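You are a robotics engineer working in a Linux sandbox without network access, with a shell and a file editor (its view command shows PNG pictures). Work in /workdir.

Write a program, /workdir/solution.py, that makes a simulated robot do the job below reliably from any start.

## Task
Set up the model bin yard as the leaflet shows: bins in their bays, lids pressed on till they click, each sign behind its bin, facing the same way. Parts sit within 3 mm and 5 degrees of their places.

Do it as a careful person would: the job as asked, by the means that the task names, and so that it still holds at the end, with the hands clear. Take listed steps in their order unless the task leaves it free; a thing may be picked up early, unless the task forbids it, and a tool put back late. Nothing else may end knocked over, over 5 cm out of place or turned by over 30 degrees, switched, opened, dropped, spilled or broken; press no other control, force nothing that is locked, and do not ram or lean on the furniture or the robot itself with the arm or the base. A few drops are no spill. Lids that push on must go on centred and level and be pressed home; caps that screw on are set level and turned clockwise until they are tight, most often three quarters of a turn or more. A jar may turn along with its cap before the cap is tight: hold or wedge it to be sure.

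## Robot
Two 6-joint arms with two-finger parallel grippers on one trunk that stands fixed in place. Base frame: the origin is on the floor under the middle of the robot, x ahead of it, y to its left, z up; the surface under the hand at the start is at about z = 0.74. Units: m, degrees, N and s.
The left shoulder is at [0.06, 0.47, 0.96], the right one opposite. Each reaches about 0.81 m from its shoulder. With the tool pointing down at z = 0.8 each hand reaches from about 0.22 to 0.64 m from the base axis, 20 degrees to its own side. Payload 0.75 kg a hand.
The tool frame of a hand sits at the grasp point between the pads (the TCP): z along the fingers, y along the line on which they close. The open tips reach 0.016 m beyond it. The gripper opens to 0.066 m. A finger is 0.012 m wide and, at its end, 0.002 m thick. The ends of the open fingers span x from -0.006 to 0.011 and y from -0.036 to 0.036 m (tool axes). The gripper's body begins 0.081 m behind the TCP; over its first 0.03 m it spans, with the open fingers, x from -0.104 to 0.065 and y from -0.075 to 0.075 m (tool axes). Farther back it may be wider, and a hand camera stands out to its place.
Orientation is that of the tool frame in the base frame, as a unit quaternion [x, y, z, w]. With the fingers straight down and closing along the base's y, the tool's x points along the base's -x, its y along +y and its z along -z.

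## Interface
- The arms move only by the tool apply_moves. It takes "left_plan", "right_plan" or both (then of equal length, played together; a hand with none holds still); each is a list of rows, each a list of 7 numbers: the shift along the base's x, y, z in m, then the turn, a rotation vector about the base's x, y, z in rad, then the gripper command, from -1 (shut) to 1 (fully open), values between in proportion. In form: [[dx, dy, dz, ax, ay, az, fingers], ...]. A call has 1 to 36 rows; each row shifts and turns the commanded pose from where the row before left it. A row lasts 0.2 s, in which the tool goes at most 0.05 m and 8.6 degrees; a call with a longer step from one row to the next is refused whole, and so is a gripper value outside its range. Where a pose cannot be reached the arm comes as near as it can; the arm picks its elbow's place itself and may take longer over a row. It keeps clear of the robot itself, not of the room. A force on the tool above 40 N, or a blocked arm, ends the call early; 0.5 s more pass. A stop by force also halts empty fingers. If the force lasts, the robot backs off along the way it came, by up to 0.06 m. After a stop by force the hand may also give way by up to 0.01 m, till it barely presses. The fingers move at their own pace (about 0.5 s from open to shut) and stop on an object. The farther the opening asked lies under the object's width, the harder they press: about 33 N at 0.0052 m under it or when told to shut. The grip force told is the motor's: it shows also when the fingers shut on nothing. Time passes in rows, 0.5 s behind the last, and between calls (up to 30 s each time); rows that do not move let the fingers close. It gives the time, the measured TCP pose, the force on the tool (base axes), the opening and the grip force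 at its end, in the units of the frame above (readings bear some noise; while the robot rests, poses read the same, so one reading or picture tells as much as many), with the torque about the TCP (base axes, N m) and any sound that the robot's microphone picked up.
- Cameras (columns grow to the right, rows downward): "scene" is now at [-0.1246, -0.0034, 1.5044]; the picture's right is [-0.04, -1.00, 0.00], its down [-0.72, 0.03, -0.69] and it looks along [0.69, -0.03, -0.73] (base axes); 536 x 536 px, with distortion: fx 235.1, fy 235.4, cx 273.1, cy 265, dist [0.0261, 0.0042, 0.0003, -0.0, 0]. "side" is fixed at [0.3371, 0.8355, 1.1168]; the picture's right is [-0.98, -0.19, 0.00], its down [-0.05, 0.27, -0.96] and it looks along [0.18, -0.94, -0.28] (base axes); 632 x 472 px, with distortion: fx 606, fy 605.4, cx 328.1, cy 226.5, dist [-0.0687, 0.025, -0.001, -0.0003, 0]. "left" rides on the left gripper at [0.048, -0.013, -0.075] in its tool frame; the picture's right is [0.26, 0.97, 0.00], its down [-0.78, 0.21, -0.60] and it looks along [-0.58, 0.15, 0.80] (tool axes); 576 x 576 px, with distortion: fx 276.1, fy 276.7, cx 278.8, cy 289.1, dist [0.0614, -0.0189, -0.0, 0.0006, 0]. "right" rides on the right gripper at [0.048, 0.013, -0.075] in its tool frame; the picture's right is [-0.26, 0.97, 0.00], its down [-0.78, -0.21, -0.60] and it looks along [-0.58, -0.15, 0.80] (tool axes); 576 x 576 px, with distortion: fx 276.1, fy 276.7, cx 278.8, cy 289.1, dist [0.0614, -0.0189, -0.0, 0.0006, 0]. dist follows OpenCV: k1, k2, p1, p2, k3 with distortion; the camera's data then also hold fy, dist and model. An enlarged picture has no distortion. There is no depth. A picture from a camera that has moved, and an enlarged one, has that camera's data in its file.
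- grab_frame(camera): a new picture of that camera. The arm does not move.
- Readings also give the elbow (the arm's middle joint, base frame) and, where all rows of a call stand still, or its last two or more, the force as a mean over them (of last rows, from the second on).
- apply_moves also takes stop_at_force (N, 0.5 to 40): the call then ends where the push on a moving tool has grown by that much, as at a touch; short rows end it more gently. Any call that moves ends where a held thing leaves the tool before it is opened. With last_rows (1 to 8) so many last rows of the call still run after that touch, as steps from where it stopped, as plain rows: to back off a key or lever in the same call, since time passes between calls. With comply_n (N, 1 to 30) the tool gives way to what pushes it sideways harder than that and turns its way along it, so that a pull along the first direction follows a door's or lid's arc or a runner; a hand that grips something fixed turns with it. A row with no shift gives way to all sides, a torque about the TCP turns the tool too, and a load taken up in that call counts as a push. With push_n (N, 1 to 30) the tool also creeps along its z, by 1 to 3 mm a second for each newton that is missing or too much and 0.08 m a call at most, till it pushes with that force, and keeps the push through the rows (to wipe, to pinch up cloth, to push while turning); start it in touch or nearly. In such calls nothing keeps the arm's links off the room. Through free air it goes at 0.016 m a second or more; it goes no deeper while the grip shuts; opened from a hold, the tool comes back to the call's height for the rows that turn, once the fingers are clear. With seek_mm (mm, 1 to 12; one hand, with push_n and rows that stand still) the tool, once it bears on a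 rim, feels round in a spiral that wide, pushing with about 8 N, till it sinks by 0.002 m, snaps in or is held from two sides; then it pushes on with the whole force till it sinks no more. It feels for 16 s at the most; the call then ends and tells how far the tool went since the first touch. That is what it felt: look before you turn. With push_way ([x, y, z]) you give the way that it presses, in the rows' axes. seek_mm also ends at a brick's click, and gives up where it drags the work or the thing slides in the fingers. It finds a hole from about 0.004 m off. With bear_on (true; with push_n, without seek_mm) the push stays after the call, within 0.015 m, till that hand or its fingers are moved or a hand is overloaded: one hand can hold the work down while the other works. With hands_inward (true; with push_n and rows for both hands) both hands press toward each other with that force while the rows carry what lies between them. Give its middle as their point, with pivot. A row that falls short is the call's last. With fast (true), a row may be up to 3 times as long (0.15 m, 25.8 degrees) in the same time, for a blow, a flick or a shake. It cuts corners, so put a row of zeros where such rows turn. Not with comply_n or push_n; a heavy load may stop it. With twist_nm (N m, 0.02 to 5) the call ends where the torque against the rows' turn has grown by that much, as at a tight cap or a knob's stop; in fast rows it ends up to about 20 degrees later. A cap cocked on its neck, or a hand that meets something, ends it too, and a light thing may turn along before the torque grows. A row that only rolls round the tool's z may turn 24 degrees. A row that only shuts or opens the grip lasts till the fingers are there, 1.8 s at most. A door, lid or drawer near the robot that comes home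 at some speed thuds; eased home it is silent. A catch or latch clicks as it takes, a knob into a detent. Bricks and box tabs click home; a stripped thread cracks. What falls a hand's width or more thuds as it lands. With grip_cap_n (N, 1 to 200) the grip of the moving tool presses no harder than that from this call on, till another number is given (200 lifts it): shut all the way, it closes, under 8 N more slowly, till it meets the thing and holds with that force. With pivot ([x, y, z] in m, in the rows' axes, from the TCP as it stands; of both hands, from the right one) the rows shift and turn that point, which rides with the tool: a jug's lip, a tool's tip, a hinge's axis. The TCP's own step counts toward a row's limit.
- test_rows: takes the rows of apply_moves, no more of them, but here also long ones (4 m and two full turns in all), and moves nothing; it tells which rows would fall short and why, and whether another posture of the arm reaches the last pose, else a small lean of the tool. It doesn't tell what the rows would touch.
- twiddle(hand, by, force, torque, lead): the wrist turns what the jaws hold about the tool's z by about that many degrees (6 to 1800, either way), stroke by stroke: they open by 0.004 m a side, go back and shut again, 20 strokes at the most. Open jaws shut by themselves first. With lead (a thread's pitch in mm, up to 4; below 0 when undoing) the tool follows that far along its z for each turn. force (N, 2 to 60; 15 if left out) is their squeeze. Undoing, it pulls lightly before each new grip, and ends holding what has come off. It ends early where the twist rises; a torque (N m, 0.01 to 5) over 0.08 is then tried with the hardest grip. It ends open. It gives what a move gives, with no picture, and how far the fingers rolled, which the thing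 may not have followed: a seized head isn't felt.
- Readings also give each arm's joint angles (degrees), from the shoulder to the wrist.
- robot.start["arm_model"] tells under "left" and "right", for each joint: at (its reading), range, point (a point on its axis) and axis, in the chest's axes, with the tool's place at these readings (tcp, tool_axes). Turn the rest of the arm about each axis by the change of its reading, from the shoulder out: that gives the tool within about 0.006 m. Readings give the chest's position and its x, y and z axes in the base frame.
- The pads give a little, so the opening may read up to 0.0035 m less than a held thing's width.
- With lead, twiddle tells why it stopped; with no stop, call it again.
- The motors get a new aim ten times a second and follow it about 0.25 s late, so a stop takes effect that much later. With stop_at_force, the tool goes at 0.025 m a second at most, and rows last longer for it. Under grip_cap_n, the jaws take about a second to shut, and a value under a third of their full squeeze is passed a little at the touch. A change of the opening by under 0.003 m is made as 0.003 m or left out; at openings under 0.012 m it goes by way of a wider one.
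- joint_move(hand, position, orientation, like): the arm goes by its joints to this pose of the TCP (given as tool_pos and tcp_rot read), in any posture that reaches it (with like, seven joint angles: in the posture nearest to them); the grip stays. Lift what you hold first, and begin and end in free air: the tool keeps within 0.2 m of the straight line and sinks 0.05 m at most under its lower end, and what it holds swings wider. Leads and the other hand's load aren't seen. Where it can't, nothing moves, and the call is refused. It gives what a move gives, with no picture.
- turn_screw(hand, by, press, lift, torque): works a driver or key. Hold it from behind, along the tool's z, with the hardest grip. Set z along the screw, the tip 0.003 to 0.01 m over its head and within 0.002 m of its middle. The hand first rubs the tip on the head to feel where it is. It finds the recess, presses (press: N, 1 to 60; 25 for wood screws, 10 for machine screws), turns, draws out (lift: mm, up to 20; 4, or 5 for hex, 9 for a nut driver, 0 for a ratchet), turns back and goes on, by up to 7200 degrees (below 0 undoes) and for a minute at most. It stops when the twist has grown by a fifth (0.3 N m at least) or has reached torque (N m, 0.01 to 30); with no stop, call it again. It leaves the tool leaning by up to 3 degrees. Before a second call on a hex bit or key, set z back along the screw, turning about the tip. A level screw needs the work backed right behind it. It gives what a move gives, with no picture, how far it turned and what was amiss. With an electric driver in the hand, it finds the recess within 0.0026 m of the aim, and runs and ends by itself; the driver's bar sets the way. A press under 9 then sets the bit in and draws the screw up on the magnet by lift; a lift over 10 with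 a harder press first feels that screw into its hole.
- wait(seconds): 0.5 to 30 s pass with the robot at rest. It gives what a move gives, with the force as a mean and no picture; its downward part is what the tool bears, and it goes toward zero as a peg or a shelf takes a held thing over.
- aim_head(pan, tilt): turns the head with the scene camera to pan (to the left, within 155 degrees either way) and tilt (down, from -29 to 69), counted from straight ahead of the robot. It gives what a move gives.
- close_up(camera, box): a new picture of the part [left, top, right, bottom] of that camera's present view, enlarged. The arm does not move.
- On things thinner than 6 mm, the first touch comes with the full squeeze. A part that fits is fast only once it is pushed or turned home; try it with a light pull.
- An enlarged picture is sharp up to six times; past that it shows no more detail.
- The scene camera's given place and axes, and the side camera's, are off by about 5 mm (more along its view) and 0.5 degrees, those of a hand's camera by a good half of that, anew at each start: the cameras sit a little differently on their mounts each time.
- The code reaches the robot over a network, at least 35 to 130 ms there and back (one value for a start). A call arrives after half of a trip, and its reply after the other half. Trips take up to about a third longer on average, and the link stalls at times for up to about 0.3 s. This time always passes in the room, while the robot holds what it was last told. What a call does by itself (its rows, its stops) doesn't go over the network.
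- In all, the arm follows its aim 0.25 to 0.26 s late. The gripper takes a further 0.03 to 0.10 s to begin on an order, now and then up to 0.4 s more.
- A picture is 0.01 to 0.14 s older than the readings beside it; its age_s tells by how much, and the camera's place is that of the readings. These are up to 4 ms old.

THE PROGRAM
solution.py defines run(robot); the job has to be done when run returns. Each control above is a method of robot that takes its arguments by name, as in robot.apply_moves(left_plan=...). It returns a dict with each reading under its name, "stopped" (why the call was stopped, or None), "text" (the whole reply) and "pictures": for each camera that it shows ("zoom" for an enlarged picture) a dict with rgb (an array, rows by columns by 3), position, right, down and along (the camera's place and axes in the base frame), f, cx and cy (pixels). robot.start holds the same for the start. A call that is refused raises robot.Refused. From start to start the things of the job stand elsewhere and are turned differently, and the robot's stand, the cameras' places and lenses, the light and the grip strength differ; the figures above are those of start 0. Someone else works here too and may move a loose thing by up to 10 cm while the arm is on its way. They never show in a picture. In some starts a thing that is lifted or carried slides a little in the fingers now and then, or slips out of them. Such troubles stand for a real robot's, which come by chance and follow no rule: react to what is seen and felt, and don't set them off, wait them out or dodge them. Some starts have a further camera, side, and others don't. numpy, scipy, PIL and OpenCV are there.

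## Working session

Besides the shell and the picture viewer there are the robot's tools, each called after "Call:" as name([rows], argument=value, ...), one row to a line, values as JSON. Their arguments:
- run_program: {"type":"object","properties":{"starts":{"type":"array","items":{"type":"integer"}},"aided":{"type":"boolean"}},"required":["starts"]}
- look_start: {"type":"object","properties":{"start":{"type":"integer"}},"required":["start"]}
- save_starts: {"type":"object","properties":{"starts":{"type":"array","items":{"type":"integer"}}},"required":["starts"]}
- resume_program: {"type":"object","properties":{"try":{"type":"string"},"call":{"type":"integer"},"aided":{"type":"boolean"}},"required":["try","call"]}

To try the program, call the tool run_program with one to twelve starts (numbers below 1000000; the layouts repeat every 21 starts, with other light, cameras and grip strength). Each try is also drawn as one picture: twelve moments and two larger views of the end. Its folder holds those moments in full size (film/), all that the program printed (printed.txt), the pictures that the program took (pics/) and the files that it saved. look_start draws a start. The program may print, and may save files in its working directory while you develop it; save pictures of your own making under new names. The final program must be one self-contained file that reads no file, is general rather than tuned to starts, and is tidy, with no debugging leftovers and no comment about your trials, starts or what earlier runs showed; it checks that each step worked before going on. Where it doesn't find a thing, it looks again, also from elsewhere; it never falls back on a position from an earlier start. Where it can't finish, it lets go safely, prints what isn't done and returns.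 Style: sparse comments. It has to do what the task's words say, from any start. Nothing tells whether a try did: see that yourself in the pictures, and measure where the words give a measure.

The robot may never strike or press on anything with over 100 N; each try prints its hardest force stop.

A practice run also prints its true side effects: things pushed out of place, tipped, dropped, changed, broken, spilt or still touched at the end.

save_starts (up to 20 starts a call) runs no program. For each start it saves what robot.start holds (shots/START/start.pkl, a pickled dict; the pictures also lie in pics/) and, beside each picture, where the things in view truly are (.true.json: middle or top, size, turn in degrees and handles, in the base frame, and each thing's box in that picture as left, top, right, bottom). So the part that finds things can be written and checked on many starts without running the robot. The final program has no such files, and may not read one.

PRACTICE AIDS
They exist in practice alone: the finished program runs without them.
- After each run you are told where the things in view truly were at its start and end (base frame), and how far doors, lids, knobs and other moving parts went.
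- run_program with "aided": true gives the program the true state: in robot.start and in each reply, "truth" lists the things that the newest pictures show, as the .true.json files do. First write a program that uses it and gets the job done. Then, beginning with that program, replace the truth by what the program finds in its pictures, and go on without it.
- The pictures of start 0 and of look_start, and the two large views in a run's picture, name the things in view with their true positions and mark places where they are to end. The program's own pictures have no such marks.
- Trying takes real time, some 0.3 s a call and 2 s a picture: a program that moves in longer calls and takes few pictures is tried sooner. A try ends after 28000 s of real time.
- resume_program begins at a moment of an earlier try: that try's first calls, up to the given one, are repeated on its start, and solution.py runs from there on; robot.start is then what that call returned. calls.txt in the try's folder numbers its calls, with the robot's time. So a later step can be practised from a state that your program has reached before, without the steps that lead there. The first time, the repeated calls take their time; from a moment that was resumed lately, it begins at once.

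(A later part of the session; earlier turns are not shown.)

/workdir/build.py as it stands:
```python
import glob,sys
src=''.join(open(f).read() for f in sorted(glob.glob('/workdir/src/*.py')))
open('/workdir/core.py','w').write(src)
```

View /tmp/m.png

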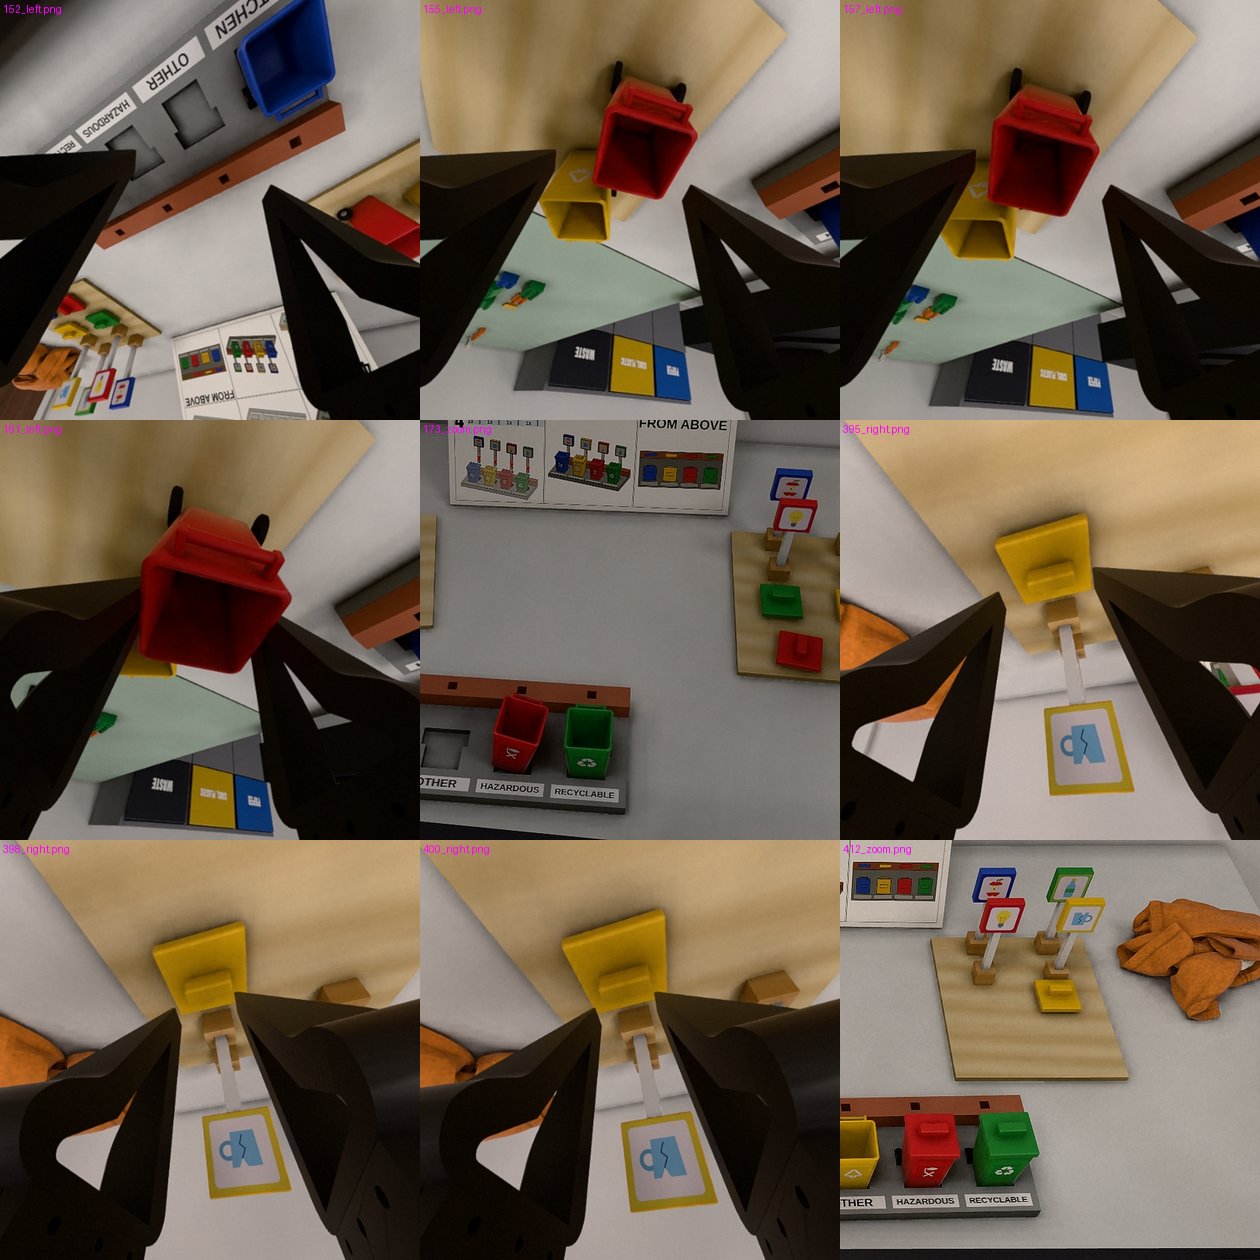

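```bash
cd /workdir; cat hook_resume.py; cat wrapper.py; head -60 runs/035_start18/trace.txt | cut -c1-170; head -3 runs/035_start18/calls.txt; cat t/rep.py | head -50
```

```text
_run = run
def run(robot):
    pics = dict(robot.start.get('pictures') or {})
    for side in ('left', 'right'):
        pics[side] = robot.grab_frame(camera=side)['pictures'][side]
    r = robot.wait(seconds=0.5)
    robot.start = {**r, 'pictures': pics}
    _run(robot)

_survey = Job.survey
def _first_survey(self):
    _survey(self)
    Job.survey = _survey
    for part in self.parts:
        if part.T is not None and norm(gap(part.T, part.place(self.base.T))[:3]) < 0.01 and lean_of(part.T) < 0.1:
            part.home = part.clicked = True
            part.T = part.place(self.base.T)
    self.sight.map_floor()
    trace('HOME', [p.name for p in self.parts if p.home])
Job.survey = _first_survey
import sys,os; sys.path.insert(0,'/workdir')
import devlog
def run(robot):
    devlog.launch(robot,extra=open('/workdir/hook.py').read() if os.path.exists('/workdir/hook.py') else '')
[7 238s] find base 0.78
[9 242s]   base left 0.76 551 [ 4.1  2.4 -1.   0.9  0.2 -2.4] 
[9 242s]     -> err[ 0.9 -3.   0. ] yaw -1.5 tilt 0.0/0 [ 0.1 -0.1 -0.1 -0.6 -0.6 -0.5]
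[11 246s]   base left 0.65 415 [-4.4  2.2 -0.6 -0.  -0.6 -0. ] 
[13 252s]   base left 0.78 594 [ 1.4 -1.9  0.5  0.1  0.1  0.1] 
[13 252s]     -> err[ 1.  -3.5  0. ] yaw -0.5 tilt 0.0/0 [-0.  -0.1  0.  -0.8 -0.6 -1.4]
[15 256s]   base left 0.68 515 [-0.3  1.6 -0.4 -0.2  0.   0.1] 
[17 259s]   base left 0.75 374 [-1.9 -1.   0.2  0.1 -0.3  0. ] 
[17 259s]     -> err[ 0.  -3.2  0. ] yaw 0.2 tilt 0.0/0 [-0.  -0.   0.  -0.7 -0.5 -2.1]
[17 259s] mend 0.7756041426927502 674 [ 0.826  0.924 -5.43  -0.021  0.211  0.002]
[17 259s] survey blue bin 0.9 err[ 0.6 -2.8 -0.7] yaw 0.1 tilt 0.1/0
[17 259s] survey yellow bin 0.59 err[-5.2 -5.1  1. ] yaw 3.0 tilt 0.1/86
[17 259s] survey red bin 0.95 err[-0.1 -2.9 -0.3] yaw 0.5 tilt 0.1/0
[17 259s] survey green bin 0.86 err[ 0.9 -2.5 -0.3] yaw -0.0 tilt 0.1/0
[17 259s] survey blue lid 0.91 err[-2.2 -3.4 -0.1] yaw -0.1 tilt 0.3/0
[17 259s] survey yellow lid 0.86 err[-2.7 -3.4  0.2] yaw -0.2 tilt 0.3/0
[17 259s] survey red lid 0.94 err[-2.  -3.5 -0.3] yaw 0.2 tilt 0.1/0
[17 259s] survey green lid 0.91 err[-1.8 -3.8 -0.3] yaw -0.3 tilt 0.2/0
[17 259s] survey blue sign 0.68 err[ 2.2 -5.4 -3.1] yaw 0.7 tilt 0.3/0
[17 259s] survey yellow sign 0.73 err[-0.4 -5.  -2. ] yaw -0.5 tilt 0.1/0
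[17 259s] survey red sign 0.86 err[ 1.5 -5.1 -2.9] yaw 0.1 tilt 0.2/0
[17 259s] survey green sign 0.8 err[-0.1 -5.4 -2.2] yaw 0.5 tilt 0.1/0
[17 259s] survey yellow bin 0.59 err[-5.2 -5.1  1. ] yaw 3.0 tilt 0.1/86
[17 259s] survey blue sign 0.84 err[ 3.1 -5.7 -3.8] yaw 0.3 tilt 0.5/0
[17 259s] HOME ['blue bin', 'red bin', 'green bin']
[17 259s] TAKE yellow bin True 20.69732108796949 [ 0.    -0.087 -0.996] 0.047
[19 269s]    yellow bin 0.3 47 0.86 [ -1.8  -1.7 -15.5   0.6   0.1  -5.3]
[19 269s]    yellow bin 0.29 63 0.72 [ 7.9 -1.5  0.3  0.4 -0.1 -5.6]
[19 269s]    yellow bin 0.32 62 0.8 [16.4  0.9  3.9  0.   0.1 -5.9]
[19 269s]    yellow bin 0.33 59 0.72 [ 7.7 -1.5  0.2  0.4  0.1 -5.8]
[19 269s]    yellow bin 0.36 65 0.91 [-10.5  -4.  -24.8  -8.3  11.   -0.6]
[19 269s]    yellow bin 0.35 60 0.85 [-14.6  -5.6 -29.3  -7.9  12.1  -0.9]
[19 269s]    yellow bin 0.39 59 0.9 [  2.9   0.5  -7.8   9.8 -22.2  -5.8]
[19 269s]    yellow bin 0.4 63 0.75 [  8.7   0.1   0.2   7.6 -10.2  -7.5]
[19 269s] TROUBLE the yellow bin is not where it was 
[26 280s] find base 0.89
[28 283s]   base left 0.87 550 [ 0.1 -0.2 -0.1  0.   0.  -0. ] 
[28 283s]     -> err[ 0.  -3.4  0. ] yaw 0.2 tilt 0.0/0 [-0.  -0.   0.  -0.8 -0.5 -2.1]
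[28 283s] mend 0.8778220451527224 661 [ 0.069  0.104  0.137 -0.002  0.005  0.017]
[28 283s] check blue bin 0.92
[28 283s] check red bin 0.91
[28 283s] check green bin 0.89
[28 283s] check blue lid 0.91
[28 283s] check yellow lid 0.9
[28 283s] check red lid 0.9
[28 283s] check green lid 0.95
[28 283s] check blue sign 0.78
[28 283s] check yellow sign 0.64
[28 283s] refit 0.74 err[-0.7 -5.3 -2. ] yaw -0.5 tilt 0.2/0
[28 283s] check red sign 0.8
[28 283s] check green sign 0.72
[28 283s] survey yellow bin 0 
[28 283s] survey yellow bin 0.69 err[ 6.2 -0.3 -9.8] yaw 0.3 tilt 86.1/86
[28 283s] DRAW yellow bin left [-0.057 -0.057  0.   ] [ 0. -0. -1.] err[ 6.2 -0.3 -9.8] yaw 0.3 tilt 86.1/86
[31 316s]    yellow bin 0.91 63 0.96 [-5.5 -3.2  7.9  0.6  0.1  0.3]
[31 316s]    yellow bin 0.54 38 0.84 [-4.4 -3.5  6.6  0.2 -0.  -1.4]
[31 316s]    yellow bin 0.87 46 0.96 [-5.4 -3.3  7.5  0.8  0.3 -0. ]
[31 316s]    yellow bin 0.7 44 0.92 [-4.5 -3.5  6.5  0.  -0.  -1.1]
[31 316s]     -> err[ 0.7 -3.5 -1.9] yaw 0.1 tilt 86.2/86
[33 318s]    yellow bin 0.94 77 0.96 [-0.3 -0.1  0.4  0.   0.   0.1]
1 4.1 s apply_moves
2 6.3 s apply_moves
3 6.3 s grab_frame
"""rep.py run used|new call call ...: replays and draws the state after these looks"""
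import sys,devlog,glob,numpy as np,pickle
from dbg import draw,sheet
run,which=sys.argv[1:3]; want=set(map(int,sys.argv[3:]))
rp=devlog.Replay(run)
src=open(rp.dir+'/core_used.py' if which=='used' else '/workdir/core.py').read()
ns={'__name__':'core'}; exec(compile(src,'core_used.py','exec'),ns)
ims=[]; pend={}; state={}
class P:
    def __init__(s): s.start=rp.start; s.Refused=rp.Refused; s.truth={}; s.calls=[0]; s.t=0; devlog.Proxy.keep(s,rp.start)
    def __getattr__(s,name):
        def call(**k):
            if name!='close_up' and pend:
                sight,arm,view,i=pend.pop('v')
                state[i]=dict(view=view.__dict__|{'maps':{}},things={t.name:t.T for t in [sight.base]+sight.parts},tool=arm.tool,width=arm.width)
                ims.append(draw(view,ns['Edges'](view,sight.bodies(),ns['fingers_at'](arm.tool,arm.width)),scale=1.5))
            if want and rp.i>=max(want) and name!='close_up': raise devlog.End('done')
            r=getattr(rp,name)(**k); s.calls.append(0); devlog.Proxy.keep(s,r); return r
        return call
p=P(); f=open('/tmp/trace.txt','w')
ns['trace']=lambda *a:print(f'[{rp.i}]',*a,file=f,flush=True); ns['miss']=lambda th:devlog.miss(p,th,ns)
look=ns['Sight'].look
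def look2(s,arm):
    v=look(s,arm)
    if rp.i in want: pend['v']=(s,arm,v,rp.i)
    return v
ns['Sight'].look=look2
try: ns['run'](p)
except devlog.End as e: print(e)
if ims: sheet(ims,min(len(ims),2 if len(ims)<5 else 3),size=800 if len(ims)<5 else 640)
pickle.dump(state,open('/tmp/state.pkl','wb'))
```

```bash
cd /workdir; sed "s#^ns={'__name__':'core'}; exec#src+=open('/workdir/hook_resume.py').read()\nns={'__name__':'core'}; exec#" t/rep.py > t/rep_res.py; PYTHONPATH=/workdir timeout 400 ./py t/rep_res.py 035_start18 new 31 2>&1 | tail -5; grep -v "check\|   base\|    ->" /tmp/trace.txt | tail -14 | cut -c1-170; cmp solution.py /tmp/solution_038.py && echo final-intact
```

```text
  File "/workdir/t/rep_res.py", line 2, in <module>
    import sys,devlog,glob,numpy as np,pickle
  File "/workdir/devlog.py", line 1, in <module>
    import pickle, glob, sys, cv2, numpy as np, time
ModuleNotFoundError: No module named 'cv2'
[180] survey yellow bin 0.87 err[ 0.  -1.9 -2.5] yaw 0.4 tilt 85.0/86
[180] TAKE yellow bin True 6.099153754302829 [ 0.17  -0.574 -0.801] 0.049
[182]    yellow bin 0.89 109 0.95 [-0.3 -1.5  2.  -0.1 -0.2 -0.2]
[182]    yellow bin 0.64 87 0.89 [ 0.1 -1.5  1.1 -0.2  0.2 -0.1]
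[182]    yellow bin 0.9 98 0.94 [-0.1 -1.6  1.6  0.  -0.3 -0.6]
[182]    yellow bin 0.62 80 0.9 [-0.2 -1.3  2.3  0.5 -0.1 -1.4]
[184]    yellow bin 0.9 113 0.95 [-0.3  0.  -0.2 -0.1  0.   0. ]
[184]    yellow bin 0.59 81 0.89 [ 0.1  0.2 -0.7  0.1  0.3  0.1]
[184]    yellow bin 0.91 100 0.93 [-0.1 -0.  -0.5  0.1  0.  -0.3]
[184]    yellow bin 0.61 79 0.91 [-0.3  0.4  0.3  0.4  0.3 -1.6]
[187]    yellow bin 0.87 109 0.95 [ 0.1 -0.  -0.2 -0.   0.   0. ]
[187]    yellow bin 0.59 81 0.89 [ 0.5  0.1 -0.6  0.2  0.3 -0.1]
[187]    yellow bin 0.9 100 0.94 [ 0.2 -0.1 -0.5  0.1  0.  -0.3]
[187]    yellow bin 0.61 79 0.91 [ 0.4  0.  -0.2  0.5  0.2 -0.9]
final-intact
```

```bash
cd /workdir; cat py; rm -f /tmp/trace.txt; timeout 500 ./py t/rep_res.py 035_start18 new 31 2>&1 | tail -5; grep -v "check\|   base\|    ->" /tmp/trace.txt | tail -8 | cut -c1-170; grep -n "DROP" runs/032_start18/trace.txt | head; head -3 runs/035_start18/printed.txt; ls runs/035_start18 | head -20
```

```text
#!/bin/sh
cd /workdir; python3 build.py; OMP_NUM_THREADS=1 OPENBLAS_NUM_THREADS=1 PYTHONPATH=/workdir:$PYTHONPATH exec python3 "$@"
the yellow bin is not where it was
done
[28] refit 0.74 err[-0.7 -5.3 -2. ] yaw -0.5 tilt 0.2/0
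[28] survey yellow bin 0 
[28] survey yellow bin 0.69 err[ 0.4 -2.9  0.4] yaw 0.3 tilt 86.1/86
[28] TAKE yellow bin False -inf [-0. -1. -0.] 0.047
[31]    yellow bin 0.93 64 0.96 [ 0.2 -0.6 -2.   0.6  0.1  0.3]
[31]    yellow bin 0.68 48 0.85 [ 0.8 -0.9 -3.5 -0.6 -0.1 -0.1]
[31]    yellow bin 0.83 44 0.96 [ 0.3 -0.7 -2.3  0.7  0.2  0.1]
[31]    yellow bin 0.74 58 0.91 [ 0.4 -0.6 -2.1 -1.   0.2 -0.7]
210:[155 232s] DROP yellow bin 13 19 [0.355 0.215 0.894]
the yellow bin is not where it was
the yellow bin is not where it was
the yellow bin is not where it was
calls.pkl
calls.txt
core_used.py
film
film.png
pics
printed.txt
solution.py
trace.txt
```

```bash
cd /workdir; sed -n 205,218p runs/032_start18/trace.txt | cut -c1-140; sed -n 150,168p runs/032_start18/calls.txt; echo; sed -n 150,168p runs/035_start18/calls.txt; grep -n "cpu\|limit\|budget" devlog.py | head
```

```text
[148 220s]    yellow bin 0.48 107 0.6 [-0.2 -1.3  1.8  1.5  0.5 -0.3]
[148 220s]     -> err[ 0.  -3.1 -0.9] yaw -0.6 tilt 0.3/0
[152 226s] grip yellow bin 0.046 [ 0.6 -0.4  0.3 -0.1 -0.3  0. ]
[154 227s]    yellow bin 0.68 155 0.78 [ 0.1 -0.4  1.2  0.6 -0.1 -0.2]
[154 227s]     -> err[ 0.4 -3.4 -0.3] yaw -0.2 tilt 1.0/1
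[155 232s] DROP yellow bin 13 19 [0.355 0.215 0.894]
[156 233s]    ! ['heard: thud']
[156 233s] TROUBLE the yellow bin was dropped on purpose 
[161 236s] find base 0.88
[163 240s]   base left 0.86 490 [-1.2 -1.4 -0.   0.   0.   0.1]
[163 240s]     -> err[-1.1 -2.8  0. ] yaw 0.1 tilt 0.0/0 [-0.1  0.   0.3 -0.8 -0.7 -2.1]
[163 240s] mend 0.877914951989026 640 [-0.077  2.227 -0.962  0.011 -0.066 -0.122]
[163 240s] check blue bin 0.92
[163 240s] check yellow bin 0.0
150 222.9 s apply_moves
151 224.3 s apply_moves
152 225.8 s apply_moves
153 227.2 s apply_moves
154 227.2 s grab_frame
155 232.4 s apply_moves
156 233.2 s apply_moves
157 236.5 s apply_moves
158 236.6 s grab_frame
159 236.7 s close_up
160 236.8 s close_up
161 236.9 s close_up
162 240.5 s apply_moves
163 240.6 s grab_frame
164 252.2 s apply_moves
165 257.3 s apply_moves
166 257.4 s grab_frame
167 261.2 s apply_moves
168 261.2 s grab_frame

150 222.9 s apply_moves
151 224.3 s apply_moves
152 225.8 s apply_moves
153 227.2 s apply_moves
154 227.2 s grab_frame
155 232.4 s apply_moves
156 233.2 s apply_moves
157 236.5 s apply_moves
158 236.9 s grab_frame
159 237.0 s grab_frame
160 238.1 s wait
161 238.5 s grab_frame
162 238.6 s close_up
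163 238.7 s close_up
164 238.8 s close_up
165 242.5 s apply_moves
166 242.5 s grab_frame
167 246.2 s apply_moves
168 246.3 s grab_frame
69:    finally: p.save(); trace('cpu',round(time.process_time()),'MB',__import__('resource').getrusage(0).ru_maxrss//1024)
```

```bash
cd /workdir; cp hook_resume.py hook.py; cp wrapper.py solution.py; ./py build.py
```

```text
(no output)
```

Call:
resume_program(try="032_start18", call=157, aided=true)

```text
start 18: the program ran to its end; ended at 788 s after 362 calls; force stops 0; side effects: none; picture: runs/040_start18/film.png
truly, at the start (base frame, m): bin yard base middle [0.559, 0.053, 0.76], turned -81.0 degrees; blue model bin middle [0.624, 0.449, 0.786], turned -71.0 degrees; apple core sign middle [0.69, -0.202, 0.815], turned -90.0 degrees; yellow model bin middle [0.529, 0.425, 0.786], turned 40.0 degrees; cracked cup sign middle [0.63, -0.302, 0.815], turned -90.0 degrees; red model bin middle [0.627, 0.349, 0.786], turned -160.0 degrees; light bulb sign middle [0.63, -0.202, 0.815], turned -90.0 degrees; green model bin middle [0.538, 0.318, 0.786], turned -89.0 degrees; bottle sign middle [0.69, -0.302, 0.815], turned -90.0 degrees; blue bin lid middle [0.486, -0.302, 0.76], turned -90.0 degrees; yellow bin lid middle [0.573, -0.302, 0.76], turned -90.0 degrees; red bin lid middle [0.49, -0.219, 0.76], turned 171.0 degrees; green bin lid middle [0.573, -0.202, 0.76], turned -90.0 degrees; model bin board middle [0.577, 0.383, 0.744], turned -79.0 degrees
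truly, at the end (base frame, m): bin yard base middle [0.33, -0.14, 0.76], turned -90.0 degrees; blue model bin middle [0.317, -0.017, 0.787], turned -90.0 degrees; apple core sign middle [0.389, -0.017, 0.825], turned -90.0 degrees; yellow model bin middle [0.317, -0.098, 0.787], turned -90.0 degrees; cracked cup sign middle [0.388, -0.099, 0.825], turned -91.0 degrees; red model bin middle [0.317, -0.181, 0.787], turned -90.0 degrees; light bulb sign middle [0.388, -0.181, 0.825], turned -90.0 degrees; green model bin middle [0.315, -0.263, 0.787], turned -90.0 degrees; bottle sign middle [0.388, -0.263, 0.825], turned -91.0 degrees; blue bin lid middle [0.313, -0.017, 0.833], turned -92.0 degrees; yellow bin lid middle [0.313, -0.098, 0.833], turned -90.0 degrees; red bin lid middle [0.313, -0.181, 0.833], turned 90.0 degrees; green bin lid middle [0.311, -0.263, 0.833], turned -90.0 degrees; model bin board middle [0.577, 0.383, 0.744], turned -79.0 degrees; green two-by-four brick middle [0.451, 0.8, 0.752], turned 91.0 degrees
the yellow bin is not where it was
The bin yard is set up.
```

```bash
cd /workdir; rm -f hook.py; cp /tmp/solution_038.py solution.py; cmp solution.py runs/039_start320/solution.py && echo restored; d=$(ls -d runs/04*_start18 | tail -1); grep "TAKE\|DRAW\|TROUBLE\|LEFT\|PLACED\|grip \|   !\|cpu" $d/trace.txt | cut -c1-170 | head -70
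```

```text
restored
[17 261s] TAKE yellow bin True 20.763842812669374 [ 0.    -0.087 -0.996] 0.047
[19 275s] TROUBLE the yellow bin is not where it was 
[28 290s] TAKE yellow bin False -inf [-0. -1. -0.] 0.047
[36 331s] grip yellow bin 0.0452 [-1.1 -0.6 -0.4 -0.3 -0.   0.5]
[46 345s] LEFT yellow bin err[ 0.6 -2.7 -0.7] yaw -1.1 tilt 86.3/86
[46 345s] TAKE yellow bin True 13.147356300065251 [-0.    -0.5   -0.866] 0.047
[57 367s] grip yellow bin 0.0464 [-0.2  0.5  0.6  0.4  0.2  0.2]
[72 391s] PLACED yellow bin True [0. 0. 0. 0. 0. 0.]
[88 418s] grip base 0.028 [ 1.1  0.3  1.5  0.5 -0.1 -0.2]
[114 453s] TAKE blue lid True 21.196380296997546 [-0.  0. -1.] 0.011
[121 468s] grip blue lid 0.0108 [-0.2 -1.2  0.8 -0.5  0.2  0.2]
[132 482s]    ! ['heard: snap']
[135 486s] PLACED blue lid True [0. 0. 0. 0. 0. 0.]
[135 486s] TAKE red lid True 19.784019490730376 [-0.  0. -1.] 0.011
[144 503s] grip red lid 0.0108 [ 0.6 -1.2  0.2 -0.2  0.   0.3]
[171 536s]    ! ['heard: snap']
[174 539s] PLACED red lid True [0. 0. 0. 0. 0. 0.]
[174 539s] TAKE green lid True 15.73081722561624 [-0.    -0.342 -0.94 ] 0.029
[183 560s] grip green lid 0.0288 [-1.4  1.8 -0.1  0.3  0.1  0. ]
[196 576s]    ! ['heard: snap']
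[199 579s] PLACED green lid True [0. 0. 0. 0. 0. 0.]
[199 579s] TAKE yellow lid True 15.730784350337935 [-0.    -0.342 -0.94 ] 0.029
[210 594s] grip yellow lid 0.0288 [-1.4  0.1 -0.3 -0.3  0.2  0.5]
[235 623s]    ! ['heard: snap']
[238 626s] PLACED yellow lid True [0. 0. 0. 0. 0. 0.]
[238 626s] TAKE yellow sign True 23.99011287522373 [ 0.     0.259 -0.966] 0.045
[246 643s] grip yellow sign 0.0448 [-1.3  0.6 -0.5  0.2  0.1 -0.3]
[267 668s] PLACED yellow sign True [0. 0. 0. 0. 0. 0.]
[267 668s] TAKE red sign True 20.129694777243856 [ 0.     0.342 -0.94 ] 0.045
[276 682s] grip red sign 0.0448 [-2.3 -0.7 -1.7 -0.2  0.2  0.3]
[296 704s] PLACED red sign True [0. 0. 0. 0. 0. 0.]
[296 704s] TAKE green sign True 17.894440529777683 [ 0.     0.423 -0.906] 0.045
[305 718s] grip green sign 0.0448 [ 0.2  0.6  2.1 -0.1 -0.1  0.3]
[321 735s] PLACED green sign True [0. 0. 0. 0. 0. 0.]
[321 735s] TAKE blue sign True 8.006436136914061 [ 0.     0.574 -0.819] 0.045
[329 746s] grip blue sign 0.0448 [-1.4 -0.4 -0.2 -0.  -0.1  0.3]
[350 770s] PLACED blue sign True [0. 0. 0. 0. 0. 0.]
[362 788s] cpu 127 MB 311
```

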